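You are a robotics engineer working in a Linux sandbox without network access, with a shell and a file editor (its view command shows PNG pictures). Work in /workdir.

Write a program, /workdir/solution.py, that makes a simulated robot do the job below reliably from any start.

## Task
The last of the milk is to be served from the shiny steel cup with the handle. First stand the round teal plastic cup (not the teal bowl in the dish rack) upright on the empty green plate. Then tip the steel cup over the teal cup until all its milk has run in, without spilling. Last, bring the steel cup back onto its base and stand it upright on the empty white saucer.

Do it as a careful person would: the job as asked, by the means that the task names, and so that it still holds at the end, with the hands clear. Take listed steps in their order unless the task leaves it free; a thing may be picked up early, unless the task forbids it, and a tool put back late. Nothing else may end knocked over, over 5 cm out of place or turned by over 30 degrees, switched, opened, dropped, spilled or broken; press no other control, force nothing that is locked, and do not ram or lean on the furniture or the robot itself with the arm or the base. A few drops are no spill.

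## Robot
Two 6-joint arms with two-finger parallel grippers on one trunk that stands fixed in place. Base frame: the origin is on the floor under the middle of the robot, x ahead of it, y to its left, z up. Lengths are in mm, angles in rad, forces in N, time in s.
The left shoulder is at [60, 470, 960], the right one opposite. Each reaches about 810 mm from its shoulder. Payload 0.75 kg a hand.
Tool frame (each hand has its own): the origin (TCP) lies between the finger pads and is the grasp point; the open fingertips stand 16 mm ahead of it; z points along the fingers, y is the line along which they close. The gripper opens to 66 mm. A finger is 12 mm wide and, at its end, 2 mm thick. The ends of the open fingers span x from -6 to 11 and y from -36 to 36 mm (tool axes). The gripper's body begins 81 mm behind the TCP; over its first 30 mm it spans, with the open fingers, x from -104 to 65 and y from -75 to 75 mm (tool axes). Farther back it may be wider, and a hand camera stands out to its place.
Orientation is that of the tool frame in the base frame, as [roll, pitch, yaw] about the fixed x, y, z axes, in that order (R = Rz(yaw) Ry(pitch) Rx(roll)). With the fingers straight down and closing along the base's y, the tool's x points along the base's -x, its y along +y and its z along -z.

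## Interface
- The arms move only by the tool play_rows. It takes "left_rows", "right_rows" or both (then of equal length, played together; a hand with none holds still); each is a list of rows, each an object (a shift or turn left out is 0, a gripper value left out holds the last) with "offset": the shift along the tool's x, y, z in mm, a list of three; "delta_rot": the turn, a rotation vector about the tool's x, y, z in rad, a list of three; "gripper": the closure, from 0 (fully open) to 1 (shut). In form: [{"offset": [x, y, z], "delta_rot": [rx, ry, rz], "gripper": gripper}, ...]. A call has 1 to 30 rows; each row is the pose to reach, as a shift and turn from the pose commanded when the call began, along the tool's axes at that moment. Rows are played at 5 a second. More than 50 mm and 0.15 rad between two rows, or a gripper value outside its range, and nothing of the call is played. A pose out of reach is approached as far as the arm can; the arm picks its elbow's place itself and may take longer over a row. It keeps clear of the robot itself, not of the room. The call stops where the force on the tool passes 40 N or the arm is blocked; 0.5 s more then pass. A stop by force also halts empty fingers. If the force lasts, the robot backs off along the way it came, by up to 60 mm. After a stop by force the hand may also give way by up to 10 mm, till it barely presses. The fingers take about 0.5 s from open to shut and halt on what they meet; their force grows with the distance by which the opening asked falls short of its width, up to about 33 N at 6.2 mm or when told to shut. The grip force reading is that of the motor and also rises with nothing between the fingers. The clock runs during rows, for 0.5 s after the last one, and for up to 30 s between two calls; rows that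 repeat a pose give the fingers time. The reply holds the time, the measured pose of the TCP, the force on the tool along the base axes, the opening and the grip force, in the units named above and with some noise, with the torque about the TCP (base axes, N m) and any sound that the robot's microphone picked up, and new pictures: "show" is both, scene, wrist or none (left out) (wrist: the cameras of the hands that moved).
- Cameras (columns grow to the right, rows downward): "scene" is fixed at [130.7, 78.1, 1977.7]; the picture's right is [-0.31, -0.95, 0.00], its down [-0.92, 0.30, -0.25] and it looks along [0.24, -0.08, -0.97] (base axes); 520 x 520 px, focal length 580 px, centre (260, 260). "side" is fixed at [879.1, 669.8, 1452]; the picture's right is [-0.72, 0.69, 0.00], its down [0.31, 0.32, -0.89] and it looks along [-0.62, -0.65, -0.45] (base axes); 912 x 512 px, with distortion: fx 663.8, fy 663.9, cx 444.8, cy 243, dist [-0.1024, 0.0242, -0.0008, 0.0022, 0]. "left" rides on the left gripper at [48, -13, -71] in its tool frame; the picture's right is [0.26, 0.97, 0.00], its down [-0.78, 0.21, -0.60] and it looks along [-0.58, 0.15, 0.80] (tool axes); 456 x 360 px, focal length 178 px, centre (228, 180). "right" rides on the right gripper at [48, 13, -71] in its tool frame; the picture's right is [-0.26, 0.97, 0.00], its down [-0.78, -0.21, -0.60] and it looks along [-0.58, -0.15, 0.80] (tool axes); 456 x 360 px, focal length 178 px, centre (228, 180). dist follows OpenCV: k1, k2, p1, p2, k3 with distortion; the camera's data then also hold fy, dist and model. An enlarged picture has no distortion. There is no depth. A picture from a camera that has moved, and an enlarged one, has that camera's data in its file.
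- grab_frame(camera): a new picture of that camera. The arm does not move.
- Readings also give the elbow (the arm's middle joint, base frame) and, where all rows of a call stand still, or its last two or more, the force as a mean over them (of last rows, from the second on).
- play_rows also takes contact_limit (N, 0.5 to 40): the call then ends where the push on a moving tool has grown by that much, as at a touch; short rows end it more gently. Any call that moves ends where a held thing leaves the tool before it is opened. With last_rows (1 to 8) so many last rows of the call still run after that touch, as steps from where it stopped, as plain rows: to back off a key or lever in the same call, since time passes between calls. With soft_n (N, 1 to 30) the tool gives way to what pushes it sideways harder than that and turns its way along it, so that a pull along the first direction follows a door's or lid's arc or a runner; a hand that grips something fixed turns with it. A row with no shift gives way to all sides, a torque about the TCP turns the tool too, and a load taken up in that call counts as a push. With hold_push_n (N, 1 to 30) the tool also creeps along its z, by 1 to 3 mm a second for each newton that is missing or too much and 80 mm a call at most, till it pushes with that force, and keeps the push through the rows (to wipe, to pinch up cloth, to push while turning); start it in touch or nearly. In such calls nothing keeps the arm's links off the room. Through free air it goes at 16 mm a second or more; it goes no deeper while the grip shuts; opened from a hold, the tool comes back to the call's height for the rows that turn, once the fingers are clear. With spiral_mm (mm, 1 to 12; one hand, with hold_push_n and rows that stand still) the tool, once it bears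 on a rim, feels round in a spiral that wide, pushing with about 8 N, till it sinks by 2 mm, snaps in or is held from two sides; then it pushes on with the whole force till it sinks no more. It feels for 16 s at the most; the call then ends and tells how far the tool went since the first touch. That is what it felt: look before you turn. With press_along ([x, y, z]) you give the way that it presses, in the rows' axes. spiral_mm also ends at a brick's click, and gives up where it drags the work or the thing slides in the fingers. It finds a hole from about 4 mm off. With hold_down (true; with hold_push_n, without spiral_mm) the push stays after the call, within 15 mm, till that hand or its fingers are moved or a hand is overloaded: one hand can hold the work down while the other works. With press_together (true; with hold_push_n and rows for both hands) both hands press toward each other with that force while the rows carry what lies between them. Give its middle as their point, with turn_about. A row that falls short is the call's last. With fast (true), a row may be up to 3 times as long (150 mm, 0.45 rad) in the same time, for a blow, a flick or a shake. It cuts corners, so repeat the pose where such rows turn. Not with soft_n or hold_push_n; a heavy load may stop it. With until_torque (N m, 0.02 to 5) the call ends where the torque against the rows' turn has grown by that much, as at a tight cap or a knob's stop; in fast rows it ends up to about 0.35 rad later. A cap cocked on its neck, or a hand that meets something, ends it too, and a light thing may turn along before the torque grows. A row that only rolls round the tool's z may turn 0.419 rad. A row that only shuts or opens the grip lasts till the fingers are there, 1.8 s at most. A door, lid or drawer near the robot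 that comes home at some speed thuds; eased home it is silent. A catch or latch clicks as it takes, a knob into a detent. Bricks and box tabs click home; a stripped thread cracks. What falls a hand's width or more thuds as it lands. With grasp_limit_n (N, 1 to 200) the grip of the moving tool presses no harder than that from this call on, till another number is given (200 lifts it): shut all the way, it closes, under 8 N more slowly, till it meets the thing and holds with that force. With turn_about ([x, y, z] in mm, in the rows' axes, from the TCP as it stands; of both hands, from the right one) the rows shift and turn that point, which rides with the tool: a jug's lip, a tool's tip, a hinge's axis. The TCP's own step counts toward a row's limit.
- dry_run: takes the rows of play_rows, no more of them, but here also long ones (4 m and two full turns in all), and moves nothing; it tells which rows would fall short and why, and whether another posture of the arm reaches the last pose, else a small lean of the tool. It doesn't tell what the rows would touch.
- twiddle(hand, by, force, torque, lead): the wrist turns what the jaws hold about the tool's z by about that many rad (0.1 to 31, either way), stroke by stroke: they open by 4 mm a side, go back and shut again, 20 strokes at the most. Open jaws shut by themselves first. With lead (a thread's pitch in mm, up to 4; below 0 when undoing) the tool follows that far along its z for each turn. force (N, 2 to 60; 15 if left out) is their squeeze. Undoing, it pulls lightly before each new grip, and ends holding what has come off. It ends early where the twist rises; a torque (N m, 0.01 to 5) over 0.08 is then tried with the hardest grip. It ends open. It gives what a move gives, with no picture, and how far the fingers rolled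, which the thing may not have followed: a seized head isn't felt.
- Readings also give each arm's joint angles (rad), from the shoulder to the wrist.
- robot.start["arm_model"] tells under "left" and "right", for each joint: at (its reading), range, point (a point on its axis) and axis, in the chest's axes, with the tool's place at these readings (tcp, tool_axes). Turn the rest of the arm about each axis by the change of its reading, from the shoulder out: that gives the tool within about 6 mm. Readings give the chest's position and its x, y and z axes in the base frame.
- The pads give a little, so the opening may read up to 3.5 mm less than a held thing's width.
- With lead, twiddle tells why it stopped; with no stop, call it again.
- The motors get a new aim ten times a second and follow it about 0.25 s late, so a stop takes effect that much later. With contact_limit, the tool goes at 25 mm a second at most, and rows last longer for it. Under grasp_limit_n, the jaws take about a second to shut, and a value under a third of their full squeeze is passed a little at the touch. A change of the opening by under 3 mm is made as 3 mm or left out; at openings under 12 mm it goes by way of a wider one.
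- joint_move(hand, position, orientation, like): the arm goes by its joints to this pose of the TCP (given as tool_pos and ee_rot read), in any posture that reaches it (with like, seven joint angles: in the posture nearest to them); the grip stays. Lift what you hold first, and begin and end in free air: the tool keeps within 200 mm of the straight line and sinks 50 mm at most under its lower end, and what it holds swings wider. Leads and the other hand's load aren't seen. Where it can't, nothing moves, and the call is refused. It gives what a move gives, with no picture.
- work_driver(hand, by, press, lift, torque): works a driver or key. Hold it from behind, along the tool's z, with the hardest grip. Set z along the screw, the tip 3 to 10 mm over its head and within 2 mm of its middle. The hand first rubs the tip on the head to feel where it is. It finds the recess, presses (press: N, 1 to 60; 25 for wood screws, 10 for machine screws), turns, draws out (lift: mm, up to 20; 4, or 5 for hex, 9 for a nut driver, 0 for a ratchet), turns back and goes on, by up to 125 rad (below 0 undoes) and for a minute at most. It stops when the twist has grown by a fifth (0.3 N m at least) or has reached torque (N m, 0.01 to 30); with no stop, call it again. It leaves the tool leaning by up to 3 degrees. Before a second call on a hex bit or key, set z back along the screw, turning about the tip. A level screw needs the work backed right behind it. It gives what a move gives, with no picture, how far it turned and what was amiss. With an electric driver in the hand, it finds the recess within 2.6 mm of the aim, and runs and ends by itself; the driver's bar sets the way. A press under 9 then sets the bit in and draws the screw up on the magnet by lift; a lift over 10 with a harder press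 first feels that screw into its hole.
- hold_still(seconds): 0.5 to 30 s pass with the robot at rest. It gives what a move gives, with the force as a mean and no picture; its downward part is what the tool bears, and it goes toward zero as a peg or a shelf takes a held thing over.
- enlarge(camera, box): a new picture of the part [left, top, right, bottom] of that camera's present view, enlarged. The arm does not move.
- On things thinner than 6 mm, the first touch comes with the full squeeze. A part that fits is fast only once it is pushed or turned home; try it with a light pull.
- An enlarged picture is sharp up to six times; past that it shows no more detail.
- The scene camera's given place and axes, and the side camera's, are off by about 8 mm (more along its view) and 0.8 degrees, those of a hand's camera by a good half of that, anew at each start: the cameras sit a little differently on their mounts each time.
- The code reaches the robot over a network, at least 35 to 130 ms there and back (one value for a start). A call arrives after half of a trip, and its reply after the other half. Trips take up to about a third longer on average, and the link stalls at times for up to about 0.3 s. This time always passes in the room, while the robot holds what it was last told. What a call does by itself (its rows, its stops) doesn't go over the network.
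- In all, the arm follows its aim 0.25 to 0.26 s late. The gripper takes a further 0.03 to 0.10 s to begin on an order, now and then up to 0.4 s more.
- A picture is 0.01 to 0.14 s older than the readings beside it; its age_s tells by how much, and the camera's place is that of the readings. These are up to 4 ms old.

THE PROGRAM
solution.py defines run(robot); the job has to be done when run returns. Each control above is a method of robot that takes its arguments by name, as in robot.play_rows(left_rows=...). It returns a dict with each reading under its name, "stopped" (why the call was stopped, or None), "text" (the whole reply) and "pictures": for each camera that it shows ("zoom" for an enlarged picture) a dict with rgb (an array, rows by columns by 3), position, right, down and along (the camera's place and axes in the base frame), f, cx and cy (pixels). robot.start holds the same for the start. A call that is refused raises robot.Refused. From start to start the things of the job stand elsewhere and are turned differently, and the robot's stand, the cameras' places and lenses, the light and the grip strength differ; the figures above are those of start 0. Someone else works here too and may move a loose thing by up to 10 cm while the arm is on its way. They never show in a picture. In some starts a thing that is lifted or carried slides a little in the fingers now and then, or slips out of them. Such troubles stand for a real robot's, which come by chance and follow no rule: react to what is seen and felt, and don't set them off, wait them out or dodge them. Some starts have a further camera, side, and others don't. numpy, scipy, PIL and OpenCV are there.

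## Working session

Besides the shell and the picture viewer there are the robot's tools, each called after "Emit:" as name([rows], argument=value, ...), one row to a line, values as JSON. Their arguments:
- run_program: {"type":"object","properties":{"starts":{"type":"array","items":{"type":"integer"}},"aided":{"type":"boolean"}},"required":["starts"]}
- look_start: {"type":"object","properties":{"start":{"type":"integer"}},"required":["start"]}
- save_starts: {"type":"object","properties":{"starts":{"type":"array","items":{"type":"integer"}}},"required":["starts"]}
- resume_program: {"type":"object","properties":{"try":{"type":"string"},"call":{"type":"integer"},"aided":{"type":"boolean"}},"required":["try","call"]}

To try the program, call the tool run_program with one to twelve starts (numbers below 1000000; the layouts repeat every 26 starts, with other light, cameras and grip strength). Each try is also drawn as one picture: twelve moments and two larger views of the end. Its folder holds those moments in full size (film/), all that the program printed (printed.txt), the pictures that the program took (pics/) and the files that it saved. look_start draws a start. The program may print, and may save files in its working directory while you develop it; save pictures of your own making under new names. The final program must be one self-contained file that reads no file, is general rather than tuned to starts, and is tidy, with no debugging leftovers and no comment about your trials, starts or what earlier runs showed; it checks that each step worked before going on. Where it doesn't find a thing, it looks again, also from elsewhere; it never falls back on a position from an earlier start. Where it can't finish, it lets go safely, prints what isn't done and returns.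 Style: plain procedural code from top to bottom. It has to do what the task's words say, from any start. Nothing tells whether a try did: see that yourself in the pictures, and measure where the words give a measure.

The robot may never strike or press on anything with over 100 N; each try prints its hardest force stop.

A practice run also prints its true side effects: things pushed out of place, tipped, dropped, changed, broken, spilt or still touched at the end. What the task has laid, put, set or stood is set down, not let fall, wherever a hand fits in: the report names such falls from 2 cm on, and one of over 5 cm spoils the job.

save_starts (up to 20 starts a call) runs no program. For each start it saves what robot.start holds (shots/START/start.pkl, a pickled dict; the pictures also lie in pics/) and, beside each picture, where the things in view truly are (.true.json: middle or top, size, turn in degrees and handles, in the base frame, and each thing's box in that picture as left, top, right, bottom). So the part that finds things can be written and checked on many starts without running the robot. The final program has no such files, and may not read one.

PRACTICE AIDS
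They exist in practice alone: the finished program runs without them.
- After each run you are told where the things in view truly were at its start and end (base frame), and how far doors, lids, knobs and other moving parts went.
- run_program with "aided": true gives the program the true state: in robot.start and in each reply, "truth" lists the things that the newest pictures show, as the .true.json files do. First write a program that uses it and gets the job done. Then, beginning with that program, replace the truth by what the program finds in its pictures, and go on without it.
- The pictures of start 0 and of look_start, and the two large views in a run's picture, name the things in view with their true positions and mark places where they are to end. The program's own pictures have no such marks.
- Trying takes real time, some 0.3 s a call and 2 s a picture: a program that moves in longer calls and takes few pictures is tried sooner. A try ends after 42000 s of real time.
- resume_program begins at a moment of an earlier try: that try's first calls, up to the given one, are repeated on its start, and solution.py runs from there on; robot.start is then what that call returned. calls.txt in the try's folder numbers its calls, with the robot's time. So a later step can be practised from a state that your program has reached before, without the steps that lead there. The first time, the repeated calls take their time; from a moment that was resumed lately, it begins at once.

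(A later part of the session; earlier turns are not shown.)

```bash
cd /workdir && cat dev/sim.py | head -120
```

```text
# kinematic stand-in: perfect arm, perfect sight
from off import *
import prog,builtins,traceback
np.set_printoptions(precision=1,suppress=True,linewidth=200)
class Sim:
    class Refused(Exception): pass
    def __init__(s,i,move=None):
        s.start,th=setup(i); s.true=dict(world); s.read=dict(s.start); s.held=None; s.t=0; s.near={}; s.maxtilt=0; s.ev=[]; s.minq=np.full(6,9.)
        s.jug=[np.array(t['centre']) for t in th if t['name']=='milk jug']
        if not s.jug:
            c=[t for t in th if t['name']=='wiping cloth']; s.jug=[np.array([657,c[0]['centre'][1]-10,960])] if c else []
        s.cy=s.jug[0][1]+10 if s.jug else None
        if move: 
            for k,d in move.items(): s.true[k]=shift(d)@s.true[k]
    def cloth(s,T):
        if T[2,3]>905 or not s.cy: return 999
        return np.hypot(max(abs(T[0,3]-564)-50,0),max(abs(T[1,3]-s.cy)-100,0))-37
    def pose(s,h):
        T=shift(s.read[h+'_tool_pos']); T[:3,:3]=Rotation.from_euler('xyz',s.read[h+'_ee_rot']).as_matrix(); return T
    def hold_still(s,seconds): s.t+=seconds; return dict(s.read)
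    def play_rows(s,**k):
        h='left' if 'left_rows' in k else 'right'; T0=s.pose(h); s.t+=0.2*len(k[h+'_rows'])+0.6
        for r in k[h+'_rows']:
            T=T0@shift(r.get('offset',[0,0,0]))@turn(r.get('delta_rot',[0,0,0]))
            if s.held and s.held[0]==h:
                kind=s.held[1]; P_=T@inv(s.held[2]); floor=900+9*any(apart(P_,s.true[d])<60 for d in ('plate','saucer'))
                if P_[2,3]<floor: T=raised(T,floor-P_[2,3]); P_=T@inv(s.held[2])
                s.true[kind]=P_; s.maxtilt=max(s.maxtilt,tilt_of(P_))
            s.read[h+'_tool_pos']=T[:3,3].copy(); s.read[h+'_ee_rot']=Rotation.from_matrix(T[:3,:3]).as_euler('xyz')
            q=inverse(h,T); s.minq=np.minimum(s.minq,slack(q))
            if s.held and s.held[0]==h:
                pq=getattr(s,'pq',q); d=q-pq
                if d[1]*d[2]<-1e-7: s.opp=min(getattr(s,'opp',999),np.degrees(q[2]))
                s.bur=max(getattr(s,'bur',0),burden(h,T,s.true['pot'])*(s.held[1]=='pot' and s.true['pot'][2,3]>912)); s.cl=min(getattr(s,'cl',999),s.cloth(s.true[s.held[1]]))
                s.top=max(getattr(s,'top',0),(s.true[s.held[1]][2,3]-900)*(s.maxtilt<1))
            s.pq=q
            pts,rad=balls(h,T,s.read[h+'_opening'])
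            for j in s.jug:
                for dx,R in ((23,43),(-45,8),(-64,8)):
                    out=np.linalg.norm(pts[:,:2]-(j[:2]+[dx,0]),axis=1)-R; over=pts[:,2]-1020
                    s.near['jug']=min(s.near.get('jug',999),np.min(np.hypot(np.maximum(out,0),np.maximum(over,0))-rad))
            o,orad=balls(OTHER[h],s.pose(OTHER[h]),66)
            s.near['arm']=min(s.near.get('arm',999),np.min(np.linalg.norm(pts[:,None]-o,axis=2)-rad[:,None]-orad))
            s.near['top']=min(s.near.get('top',999),np.min(pts[:,2]-rad)-900)
            if 'gripper' in r:
                op=66*(1-r['gripper'])
                if op<1 and not s.held and not getattr(s,'armed',0): op=0
                elif op<1 and not s.held:
                    s.armed=0
                    kind=min(('cup','pot'),key=lambda k:apart(s.true[k],T)); g=inv(s.true[kind])@T; s.held=(h,kind,g); s.t0=s.true[kind].copy()
                    op=5.5 if kind=='pot' and g[0,3]>45 and abs(g[2,2])<0.8 else 3.5; s.ev.append(f"{h[0]}:{kind}{'H' if op>5 else ''}")
                elif op<1: op=s.read[h+'_opening']
                elif s.held and s.held[0]==h:
                    k=s.held[1]; s.ev[-1]+=f"({apart(s.true[k],s.t0):.0f},{np.degrees(rotation(inv(s.t0)@s.true[k])[2]):.0f})" if k=='pot' and apart(s.true[k],s.true['saucer'])>20 else ''; s.held=None
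                s.read[h+'_opening']=op
        return dict(s.read,stopped=None)
S=[None]
prog.order_for=lambda hand,q: forward(hand,q)
prog.calibrate=lambda h: None
prog.sight=lambda cam,kind,*a,**k: S[0].true[kind].copy()
prog.search=lambda cam,kind,*a: S[0].true[kind].copy()
prog.still_there=lambda *a: True
if hasattr(prog,'milk_in_cup'): prog.milk_in_cup=lambda *a: True
_sl=prog.slide
def _slide(g):
    if state['held']['side']: S[0].ev.append(f'pull{apart(g,held_pose()):.0f}')
    _sl(g)
prog.slide=_slide
_tk=prog.take
def _take(h,g):
    T=world[g['kind']]; q=np.degrees(inverse(h,T@g['grasp']))
    S[0].ev.append(f"<p{np.degrees(np.arcsin(-g['grasp'][2,2])):.0f} e{q[2]:.0f} w{q[4]:.0f}"+(f" rel{(np.degrees(yaw(T)-bearing(T[:3,3]-SHOULDER[h]))+180)%360-180:.0f} d{np.linalg.norm((T[:3,3]-SHOULDER[h])[:2]):.0f}>" if g['kind']=='pot' else '>'))
    S[0].armed=1; _tk(h,g)
prog.take=_take
def go(i,move=None):
    S[0]=s=Sim(i,move); prog.print=lambda *a: s.ev.append('['+' '.join(map(str,a)).replace('Trying again, because ','')[:50]+']') if not str(a[0]).startswith('Done') else s.ev.append('DONE')
    t=time.time()
    try: prog.run(s)
    except Exception as e: s.ev.append('CRASH '+traceback.format_exc()[-300:])
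    ev=[e for k,e in enumerate(s.ev) if not k or e!=s.ev[k-1] or e[0]!='[']
    return s,f"{i:2d} {s.t:.0f}s cpu {time.time()-t:.0f} tilt {s.maxtilt:.0f} opp {getattr(s,'opp',0):.0f} bur {getattr(s,'bur',0):.0f} cloth {getattr(s,'cl',999):.0f} near {[int(v) for v in s.near.values()]} slack {np.round(s.minq,2).min():.2f}@{np.argmin(s.minq)} "+' '.join(ev)
if __name__=='__main__':
    for i in eval(sys.argv[1]): print(go(i)[1],flush=True)
```

```bash
cd /workdir && ls && ls dev && md5sum dev/prog_c11.py dev/prog.py solution.py && wc -l dev/p1.py dev/p2.py dev/p3.py dev/wrap.py && cat dev/mk.sh
```

```text
dev
pics
runs
shots
solution.py
start0
view
bench.pkl
bench.py
bench_make.py
brief.sh
c1.py
c2.py
c3.py
c4.py
c5.py
c6.py
dbg.py
drops.py
e1.py
e10.py
e2.py
e3.py
e4.py
e40.py
e41.py
e5.py
e6.py
e7.py
e8.py
e80.py
e9.py
ends.py
exp.py
h1.py
h2.py
h3.py
inside.py
kin.py
lay.py
mk.sh
mkpour.py
mot.py
off.py
old
p1.py
p1_c10.py
p1_c11.py
p1_c3.py
p1_c4.py
p1_c5.py
p1_c6.py
p1_c7.py
p1_c8.py
p1_c9.py
p2.py
p2_c10.py
p2_c11.py
p2_c3.py
p2_c4.py
p2_c5.py
p2_c6.py
p2_c7.py
p2_c8.py
p2_c9.py
p3.py
p3_c10.py
p3_c11.py
p3_c3.py
p3_c4.py
p3_c5.py
p3_c6.py
p3_c7.py
p3_c8.py
p3_c9.py
plates.py
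pours.py
pp.py
prog.py
prog_c11.py
reach.py
rel.py
sheet.py
show.py
sides.py
sim.py
slips.py
solution_keep.py
sub.py
t1.py
t10.py
t11.py
t12.py
t128.py
t128b.py
t13.py
t14.py
t15.py
t16.py
t17.py
t18.py
t19.py
t2.py
t20.py
t21.py
t22.py
t23.py
t24.py
t25.py
t26.py
t27.py
t28.py
t3.py
t30.py
t31.py
t32.py
t33.py
t34.py
t35.py
t36.py
t37.py
t38.py
t39.py
t4.py
t40.py
t41.py
t42.py
t43.py
t44.py
t45.py
t4m.py
t5.py
t62.py
t62b.py
takes.pkl
u1.py
u2.py
vis.py
why.sh
wrap.py
wraptest.py
x
f4d9e4af5b74f7959d947c1ffe2a637d  dev/prog_c11.py
747d20a2128594be088d4daa587d527d  dev/prog.py
4efc8ea9ac0ec94e6b9ef7c1951a0756  solution.py
  388 dev/p1.py
  427 dev/p2.py
  677 dev/p3.py
  101 dev/wrap.py
 1593 total
#!/bin/bash
# usage: mk.sh PEEK VERBOSE
cd /workdir
cat dev/p1.py dev/p2.py dev/p3.py > dev/prog.py
( cat dev/prog.py; echo; echo "_PEEK=${1:-0}; _VERBOSE=${2:-0}"; cat dev/wrap.py ) > solution.py
python3 -c "import ast;ast.parse(open('solution.py').read())"
```

```bash
cd /workdir && cat dev/p2.py
```

```text
# ---------------------------------------------------------------- pictures

def project(picture, points):
    d = points - picture["position"]
    depth = np.maximum(d @ picture["along"], 1.0)
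    return np.stack([picture["cx"] + picture["f"] * (d @ picture["right"]) / depth,
                     picture["cy"] + picture["f"] * (d @ picture["down"]) / depth], -1)


def pixels_per_mm(picture, point):
    return picture["f"] / max((point - picture["position"]) @ picture["along"], 1.0)


def moved_camera(picture, T):
    axes = {name: T[:3, :3] @ picture[name] for name in ("right", "down", "along")}
    return dict(picture, position=at(T, np.asarray(picture["position"])), **axes)


def lens(camera):
    """The camera's data as it stands now."""
    return state["lens"][camera] if camera == "scene" else moved_camera(state["lens"][camera], tool_pose(camera))


def middle(kind, T):
    return at(T, SHAPES[kind]["outline"][-1][1] / 2 * UP)


def blot(picture, points):
    hull = cv2.convexHull(np.clip(project(picture, points), -9999, 9999).astype(np.int32))
    cv2.fillConvexPoly(picture["mask"], hull, 0)
    cv2.polylines(picture["mask"], [hull], True, 0, int(picture["f"] / 45) % 30 + 1)


def snap(camera, around, radius=None):
    """A picture, enlarged to that radius round a point if one is given. Its mask is 0 where the robot is in the way."""
    view = lens(camera)
    if radius is None:
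        picture = state["robot"].grab_frame(camera=camera)["pictures"][camera]
    else:
        size = np.array(view["rgb"].shape[1::-1])
        ball = np.vstack([circle(np.cos(a), np.sin(a), n=8) for a in (-1.2, -0.6, 0, 0.6, 1.2)])
        uv = project(view, around + radius * ball)
        low, high = np.clip(uv.min(0), 0, size).astype(int), np.clip(uv.max(0), 0, size).astype(int)
        if np.min(high - low) < 20:
            return None
        picture = state["robot"].enlarge(camera=camera, box=low.tolist() + high.tolist())["pictures"]["zoom"]
    picture = dict(picture, position=view["position"], mask=np.ones(picture["rgb"].shape[:2], np.float32))
    for hand in SIDE:
        if hand == camera:
            for s in (-1, 1):
                blot(picture, at(tool_pose(hand), (FINGER + opening_of(hand) / 2 * Y) * [1, s, 1]))
            continue
        for point, r in zip(*balls(hand, tool_pose(hand), opening_of(hand))):
            if 60 < (point - view["position"]) @ view["along"] < (around - view["position"]) @ view["along"] + 20:
                centre = np.clip(project(picture, point), -9999, 9999).astype(int).tolist()
                size = (r + 18 * (camera == "scene")) * pixels_per_mm(picture, point)
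                cv2.circle(picture["mask"], centre, int(size), 0, -1)
    return picture


def sample(image, uv):
    grid = uv.reshape(-1, uv.shape[-2], 2).astype(np.float32)
    values = cv2.remap(image, grid[..., 0], grid[..., 1], cv2.INTER_LINEAR, borderMode=cv2.BORDER_CONSTANT)
    return values.reshape(uv.shape[:-1] + image.shape[2:])


def visible(picture, uv):
    inside = np.all((uv > 3) & (uv < np.array(picture["mask"].shape[::-1]) - 4), axis=-1)
    return inside & (sample(picture["mask"], uv) > 0.5)


def tint(kind, picture, blur):
    if (kind, blur) not in picture:
        mix = np.log(picture["rgb"].astype(np.float32) + 20) @ np.float32(SHAPES[kind]["paint"])
        picture[kind, blur] = cv2.GaussianBlur(mix, (0, 0), blur)
    return picture[kind, blur]


def slopes(kind, picture, scale):
    """The directions in which the picture's tint rises, as vectors of length 1 where an edge is clear."""
    blur = max(0.7, 2 ** (round(2 * np.log2(0.8 * scale)) / 2))
    if (kind, blur, "slopes") not in picture:
        image = tint(kind, picture, blur)
        g = np.dstack([cv2.Sobel(image, cv2.CV_32F, 1, 0), cv2.Sobel(image, cv2.CV_32F, 0, 1)]) * np.float32(blur / 8)
        g /= np.sqrt((g * g).sum(2, keepdims=True) + np.float32(0.012 ** 2))
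        picture[kind, blur, "slopes"] = g * picture["mask"][..., None]
    return picture[kind, blur, "slopes"]


# ---------------------------------------------------------------- fitting a thing's edges to a picture

def pieces(line_3d, line_2d, n, sign):
    s = np.r_[0, np.cumsum(np.linalg.norm(np.diff(line_2d, axis=0), axis=1))]
    points = np.stack([np.interp(np.linspace(0, s[-1], n + 1), s, line_3d[:, i]) for i in range(3)], 1)
    return np.column_stack([points[:-1], points[1:], np.full(n, sign)])


def body_edges(kind, T, picture):
    """A thing's outline and rings as the camera sees them: rows of start, end (in its own axes) and sign."""
    shape, body = SHAPES[kind], skin(kind)
    uv = project(picture, at(T, body))
    order = cv2.convexHull(uv.astype(np.float32), returnPoints=False).ravel()
    order = np.r_[order, order[0]]
    edges = [pieces(body[order], uv[order], 120, shape["sign"])]
    for radius, height, sign in shape["rings"]:
        steep = unit(at(inv(T), picture["position"]) - height * UP)[2]
        if steep > 0.1:
            ring = circle(radius, height, shape["oval"])[np.r_[0, 71:-1:-1]]
            edges.append(pieces(ring, project(picture, at(T, ring)), min(int(110 * steep), 60), sign))
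    return np.vstack(edges)


def handle_edges(T, picture):
    eye, edges = at(inv(T), picture["position"]), []
    radii, heights = np.array(SHAPES["pot"]["outline"]).T
    for a, b in zip(HANDLE[:-1], HANDLE[1:]):
        side = HANDLE_RADIUS * unit(np.cross(b - a, a - eye))
        n = int(np.linalg.norm(np.cross(b - a, unit(a - eye))) / 3) + 1
        for s in (side, -side):
            points = a + s + np.linspace(0.1, 0.9, n + 1)[:, None] * (b - a)
            ray = points[:-1, None] + np.arange(3, 140, 4)[:, None] * unit(eye - a)
            inside = np.hypot(ray[..., 0], ray[..., 1]) < np.interp(ray[..., 2], heights, radii, left=0, right=0)
            edges.append(np.column_stack([points[:-1], points[1:], np.zeros(n)])[~inside.any(1)])
    return np.vstack(edges)


def all_edges(kind, T, picture, handle):
    edges = body_edges(kind, T, picture)
    return np.vstack([edges, handle_edges(T, picture)]) if kind == "pot" and handle else edges


def laid_out(edges, T, picture):
    """The edges' middles in the room, and their runs and outward normals in the picture."""
    a, b = at(T, edges[:, :3]), at(T, edges[:, 3:6])
    run = project(picture, b) - project(picture, a)
    return (a + b) / 2, run, run[:, ::-1] * [1, -1] / np.maximum(np.linalg.norm(run, axis=1), 1e-6)[:, None]


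def agreement(kind, edges, T, picture, shifts=np.zeros((1, 3))):
    """For each shift of the thing and each edge, how well the picture has an edge there: -1 to 1."""
    points, _, normal = laid_out(edges, T, picture)
    g = sample(slopes(kind, picture, pixels_per_mm(picture, T[:3, 3])), project(picture, shifts[:, None] + points))
    inward = -g[..., 0] * normal[:, 0] - g[..., 1] * normal[:, 1]
    across = g[..., 0] * normal[:, 1] - g[..., 1] * normal[:, 0]
    return np.where(edges[:, 6] == 0, inward ** 2 - across ** 2, edges[:, 6] * inward * np.abs(inward))


def quality(kind, T, picture, handle):
    edges = all_edges(kind, T, picture, handle)
    seen = visible(picture, project(picture, laid_out(edges, T, picture)[0]))
    return agreement(kind, edges, T, picture).sum() / max(seen.sum(), 0.55 * len(edges))


def coloured(kind, T, picture):
    """Whether the picture has the thing's colour just inside its outline."""
    uv = project(picture, at(T, body_edges(kind, T, picture)[:120, :3]))
    uv = uv.mean(0) + SHAPES[kind]["inset"] * (uv - uv.mean(0))
    r, g, b = sample(picture["rgb"], uv)[visible(picture, uv)].T + 10.0
    grey = np.maximum(np.maximum(r, g), b) < 1.4 * np.minimum(np.minimum(r, g), b)
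    right = {"cup": (g > 1.35 * r) & (b > 1.35 * r) & (b > 0.85 * g), "plate": (g > 1.15 * r) & (g > 1.15 * b),
             "saucer": grey & (g > 125), "pot": grey}[kind]
    return np.sum(~right) <= 0.45 * len(right)


def likely(kind, T, picture, shifts, count, handle):
    """The few shifts of a pose that fit the picture best, as (score, pose)."""
    score = agreement(kind, all_edges(kind, T, picture, handle)[::2], T, picture, shifts).mean(1)
    found = []
    for _ in range(count):
        i = np.argmax(score)
        found.append((score[i], shift(shifts[i]) @ T))
        score[np.linalg.norm(shifts - shifts[i], axis=1) < 9] = -1
    return found


def edge_offsets(kind, picture, uv, run, normal, sign, reach):
    """How far along its normal the picture's edge lies from each piece, and how strong it is."""
    s = np.arange(-np.ceil(reach) - 1, np.ceil(reach) + 1.1, 0.5)
    across = uv[:, None] + s[:, None] * normal[:, None]
    profile = sum(sample(tint(kind, picture, 0.7), across + k * run[:, None]) for k in (-0.33, 0, 0.33)) / 3
    usable = visible(picture, across[:, [0, -1]]).all(1)[:, None]
    fall = cv2.blur((profile[:, :-2] - profile[:, 2:]) * usable, (1, 5)) * usable
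    g = np.where(sign[:, None] == 0, np.abs(fall), np.maximum(fall * sign[:, None], 0))
    peak = g[:, 1:-1] * ((g[:, 1:-1] >= g[:, :-2]) & (g[:, 1:-1] > g[:, 2:]))
    i, k = np.arange(len(uv)), np.argmax(peak * np.exp(-(s[2:-2] / reach) ** 2), 1)
    left, centre, right = g[i, k], g[i, k + 1], g[i, k + 2]
    return s[k + 2] + 0.25 * np.clip((right - left) / np.maximum(2 * centre - left - right, 1e-6), -1, 1), peak[i, k]


def refine(kind, start, picture, handle, depth, tilt, spin):
    """Draws a pose onto the picture's edges; depth (mm), tilt and spin (rad) say how far it may be off in these."""
    pivot = middle(kind, start)
    scale, ray = pixels_per_mm(picture, pivot), unit(pivot - picture["position"])
    prior = np.zeros((6, 6))
    prior[:3, :3] = np.eye(3) / 30 ** 2 + np.outer(ray, ray) / depth ** 2
    prior[3:, 3:] = start[:3, :3] @ np.diag(1 / np.array([tilt, tilt, spin]) ** 2) @ start[:3, :3].T
    x, T = np.zeros(6), start
    for reach in np.maximum(scale * np.array([4, 3, 2, 1.5, 1.2, 1.2]), 1.5):
        edges = all_edges(kind, T, picture, handle)
        points, run, normal = laid_out(edges, T, picture)
        uv = project(picture, points)
        offset, strength = edge_offsets(kind, picture, uv, run, normal, edges[:, 6], reach)
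        nudges = [X, Y, UP] + [np.cross(axis, points - pivot - x[:3]) for axis in (X, Y, UP)]
        J = np.column_stack([((project(picture, points + 0.001 * d) - uv) * normal).sum(1) / 0.001 for d in nudges])
        dx = np.zeros(6)
        for _ in range(4):
            misfit = (offset - J @ dx) / (0.35 * reach)
            w = strength / (strength + 0.04) / (1 + misfit ** 2) ** 2 / max(scale, 1) ** 2
            dx = np.linalg.solve(J.T @ (w[:, None] * J) + prior, J.T @ (w * offset) - prior @ x)
        x += dx
        T = shift(x[:3]) @ turn_about(pivot, x[3:]) @ start
    return T


def with_handle(T, picture):
    """The pot's pose turned about its axis till the handle fits, or None if no handle stands out."""
    angles, score = np.radians(np.arange(0, 360, 3.0)), []
    for angle in angles:
        turned = T @ turn(angle * UP)
        edges = handle_edges(turned, picture)
        score.append(agreement("pot", edges, turned, picture).sum() / np.sqrt(len(edges) + 20) if len(edges) else 0)
    best = np.argmax(score)
    rival = np.max(np.array(score)[np.cos(angles - angles[best]) < np.cos(0.5)])
    return T @ turn(angles[best] * UP) if score[best] > max(1.3, 1.2 * rival) else None


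def shifts_round(point, picture, reach):
    """A grid of shifts, as fine across the view and along it as the picture can tell apart."""
    view = point - picture["position"]
    grid = np.arange(-reach, reach + 0.1, max(1.6, reach / 25, 1.1 / pixels_per_mm(picture, point)))
    deep = min(reach + 2, 30)
    n = min(round(deep / (0.025 * np.linalg.norm(view))), 5)
    depths = np.arange(-n, n + 1) * deep / max(n, 1)
    return np.stack(np.meshgrid(grid, grid, depths), -1).reshape(-1, 3) @ frame(point, view, picture["down"])[:3, :3].T


def best_near(kind, guess, picture, reach, handle, tilt, spin):
    """Tries shaken starts within reach of a guess, then close round the best so far. Straying counts against a pose."""
    ray, spread = unit(middle(kind, guess) - picture["position"]), np.array([tilt, tilt, spin])
    best, chosen = -np.inf, guess
    for k, shake in enumerate(SHAKES):
        centre, span, count = (guess, reach, 3) if k < 3 else (chosen, min(reach, 5), 1)
        pivot = middle(kind, centre)
        centre = turn_about(pivot, centre[:3, :3] @ (shake * spread / 2)) @ centre
        for _, T in likely(kind, centre, picture, shifts_round(pivot, picture, span), count, handle):
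            for _ in range(2):
                T = refine(kind, T, picture, handle, min(reach, 15), 0.7 * tilt, min(0.6 * spin, 0.2))
                stray = np.r_[rotation(inv(guess) @ T) / spread, (middle(kind, T) - middle(kind, guess)) @ ray / reach]
                score = quality(kind, T, picture, handle) - 0.015 * stray @ stray
                if score > best:
                    best, chosen = score, T
        if k == 2 and best < 0.15:
            break
    return chosen


def fit(kind, guess, picture, reach, turned, tilt):
    """The best pose within reach of a guess and its quality. turned: the guess's turn about its axis can be trusted."""
    T = best_near(kind, guess, picture, reach, turned, tilt, 2.0 if kind == "cup" and not turned else tilt / 2)
    if kind == "pot" and not turned and quality(kind, T, picture, False) > 0.25:
        handled = with_handle(T, picture)
        if handled is None:
            return 0.0, T
        T = best_near(kind, handled, picture, 5, True, 0.03, 0.12)
    return quality(kind, T, picture, True) * (1 if coloured(kind, T, picture) else 0.7), T


def portrait(camera, kind, T, margin, behind):
    """An enlarged picture of a thing. behind: None, or the kind and pose of another thing that hides part of it."""
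    picture = snap(camera, middle(kind, T), SHAPES[kind]["size"] + margin)
    if picture is not None and behind is not None:
        blot(picture, at(behind[1], skin(behind[0], 24)))
    return picture


def sight(camera, kind, guess, reach, turned=False, tilt=0.06, behind=None, strict=1.0):
    """The pose of a thing near a guess as this camera sees it, or None. After a miss, a hand's camera asks less."""
    if camera != "scene":
        strict = min(strict, max(1 - 0.06 * state["missed"].count(kind), 0.8))
    picture = portrait(camera, kind, guess, reach, behind)
    score, T = (0, None) if picture is None else fit(kind, guess, picture, reach, turned, tilt)
    return T if score > SHAPES[kind]["sure"] * strict else None


def still_there(camera, kind, T, behind):
    picture = portrait(camera, kind, T, 6, behind)
    return picture is not None and fit(kind, T, picture, 4, True, 0.02)[0] > 0.5 * SHAPES[kind]["sure"]


def search(camera, kind, low, high):
    """Looks for an upright thing anywhere between two corners on the counter; its pose or None."""
    picture = snap(camera, np.r_[(low + high) / 2, COUNTER])
    tile, heights = (160, [0]) if camera == "scene" else (70, [-22, 0, 22])
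    found = []
    for x in np.arange(low[0] + tile / 2, high[0] + tile / 2, tile):
        for y in np.arange(low[1] + tile / 2, high[1] + tile / 2, tile):
            T = upright([x, y, COUNTER])
            scale = pixels_per_mm(picture, T[:3, 3])
            if scale < 2 and visible(picture, project(picture, at(T, circle(0.6 * tile, 30, n=8)))).any():
                grid = np.arange(-tile / 2, tile / 2, max(2.0, 1.1 / scale))
                shifts = np.stack(np.meshgrid(grid, grid, heights), -1).reshape(-1, 3)
                found += likely(kind, T, picture, shifts, 3, False)
    tried = []
    for score, T in sorted(found, key=lambda f: -f[0])[:25]:
        if len(tried) < 4 and score > 0.12 and coloured(kind, T, picture) and all(apart(T, t) > 30 for t in tried):
            tried.append(T)
            T = sight(camera, kind, T, 20, tilt=0.03 if camera == "scene" else 0.06)
            if T is not None:
                return T
    return None


def search_round(hand, kind, spot, reach):
    return search(hand, kind, np.maximum(spot - reach, WORK_AREA[0]), np.minimum(spot + reach, WORK_AREA[1]))


def calibrate(hand):
    """Finds where the hand's camera truly sits, from its fingertips, seen against two different backgrounds."""
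    box = [95, 75, 361, 285]
    travel(hand, shift([380, SIDE[hand] * 350, 1110]) @ pointing(-0.4 * SIDE[hand], 1.45))
    first = state["robot"].enlarge(camera=hand, box=box)["pictures"]["zoom"]
    park(hand)
    view = moved_camera(state["robot"].enlarge(camera=hand, box=box)["pictures"]["zoom"], inv(tool_pose(hand)))
    bright = cv2.GaussianBlur(np.maximum(first["rgb"], view["rgb"]).max(2).astype(np.float32), (0, 0), 0.7)
    rows, columns = np.indices(bright.shape)
    A, b, half = np.zeros((3, 3)), np.zeros(3), opening_of(hand) / 2
    for s in (-1, 1):
        tip, beyond = project(view, np.array([[11, s * (half + 1), 16], [12, s * (half + 0.5), 16]]))
        near = np.hypot(columns - tip[0], rows - tip[1]) < 0.3 * view["f"]
        dark, light = np.percentile(bright[near], [4, 70])
        blob = ((bright < dark + 0.35 * (light - dark)) & near).astype(np.uint8)
        blob = cv2.morphologyEx(blob, cv2.MORPH_OPEN, np.ones((3, 3)))
        count, labels, stats, _ = cv2.connectedComponentsWithStats(blob)
        if count < 2:
            return
        finger = np.argwhere(labels == 1 + np.argmax(stats[1:, 4]))[:, ::-1]
        out = finger @ unit(beyond - tip)
        u, v = (finger[out > out.max() - 1].mean(0) - [view["cx"], view["cy"]]) / view["f"]
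        ray = unit(view["along"] + u * view["right"] + v * view["down"])
        across = np.eye(3) - np.outer(ray, ray)
        A, b = A + across, b + across @ [7.7, s * (half + 0.45), 16.2]
    position = np.linalg.solve(A, b)
    if np.linalg.norm(position - view["position"]) < 30:
        state["lens"][hand]["position"] = position


# ---------------------------------------------------------------- knowing where things are

def note(kind, T):
    """Remembers a thing as standing upright where it was seen, on the counter or in a dish."""
    dishes = [dish for dish in ("plate", "saucer") if kind in ("cup", "pot") and dish in world]
    height = COUNTER + WELL * any(apart(T, world[dish]) < 60 for dish in dishes)
    world[kind] = upright([T[0, 3], T[1, 3], height], yaw(T))


def looking(hand, heading, pitch, point, distance):
    """The tool pose from which its camera sees a point at that distance, between the fingers."""
    ray = distance * unit(np.array([-0.21, 0.13 * SIDE[hand], 0.97]))
    return shift(point) @ pointing(heading, pitch) @ shift(-ray - state["lens"][hand]["position"])


def overlook(hands, point, distance):
    """Brings the camera of one of these hands steeply over a point, and tells which."""
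    options = []
    for hand in hands:
        for pitch in np.arange(0.5, 1.25, 0.1):
            tool = looking(hand, bearing(point - SHOULDER[hand]), pitch, point, distance)
            far = np.linalg.norm(point - SHOULDER[hand]) / 500
            options.append((cost(hand, [tool], opening=66.0) - 2 * pitch + far, (hand, tool)))
    choice = cheapest(options)[1]
    if choice is None:
        raise Trouble("no hand's camera can be brought over the place")
    travel(*choice)
    return choice[0]


def align_scene(kind, T):
    """Shifts the scene camera till it sees a thing about where a hand's camera does, and returns that shift."""
    state["aligned"] = True
    hand = overlook(SIDE, middle(kind, T), 260)
    seen = sight(hand, kind, upright(np.r_[T[:2, 3], COUNTER], yaw(T)), 45)
    park(hand)
    if seen is None or apart(seen, T) > 45 or not still_there("scene", kind, T, None):
        return np.eye(4)
    correction = shift((seen[:3, 3] - T[:3, 3]) * [0.75, 0.75, 0])
    state["lens"]["scene"] = moved_camera(lens("scene"), correction)
    return correction


def find(kind):
    """Looks for a thing where it last was, then all over the scene picture, then with the hands' cameras."""
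    doubted = state["missed"].count(kind) % 3 == 2 and kind not in state["stood"]
    strict = 1.0 if kind == "pot" and not state["poured"] else 0.9
    T = sight("scene", kind, world[kind], 25, tilt=0.03, strict=strict) if kind in world and not doubted else None
    if T is None and not doubted:
        T = search("scene", kind, *WORK_AREA)
    if T is not None:
        ray = middle(kind, T) - lens("scene")["position"]
        T = shift(ray * (COUNTER + WELL / 2 - T[2, 3]) / ray[2]) @ T
        if not state["aligned"]:
            T = align_scene(kind, T) @ T
    spots = [world[kind][:2, 3]] if kind in world else []
    for spot in spots + [(600, 100), (600, -200), (380, 220), (380, -220), (700, 150), (700, -300)]:
        if T is None:
            hand = overlook(SIDE, np.r_[spot, COUNTER + 30], 310)
            T = search_round(hand, kind, np.array(spot), 210)
            park(hand)
    if T is None:
        state["missed"].append(kind)
        raise Trouble(f"the {NAMES[kind]} is not to be seen standing on the counter")
    note(kind, T)


def stands_on(kind, dish):
    """Whether a thing is in its dish. Two cameras may differ a little, so one that saw both at once counts too."""
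    leeway = LEEWAY[kind] + 12 * (kind in state["stood"])
    return kind in world and dish in world and apart(world[kind], world[dish]) < leeway


def milk_in_cup():
    """Whether the teal cup is white inside, as far as the scene camera sees into it."""
    picture = portrait("scene", "cup", world["cup"], 10, None)
    uv = project(picture, at(world["cup"], np.vstack([circle(r, 20) for r in (6, 12, 18)])))
    red, green, _ = sample(picture["rgb"], uv)[visible(picture, uv)].T
    return np.sum(red > 0.75 * green) >= len(red) / 3
```

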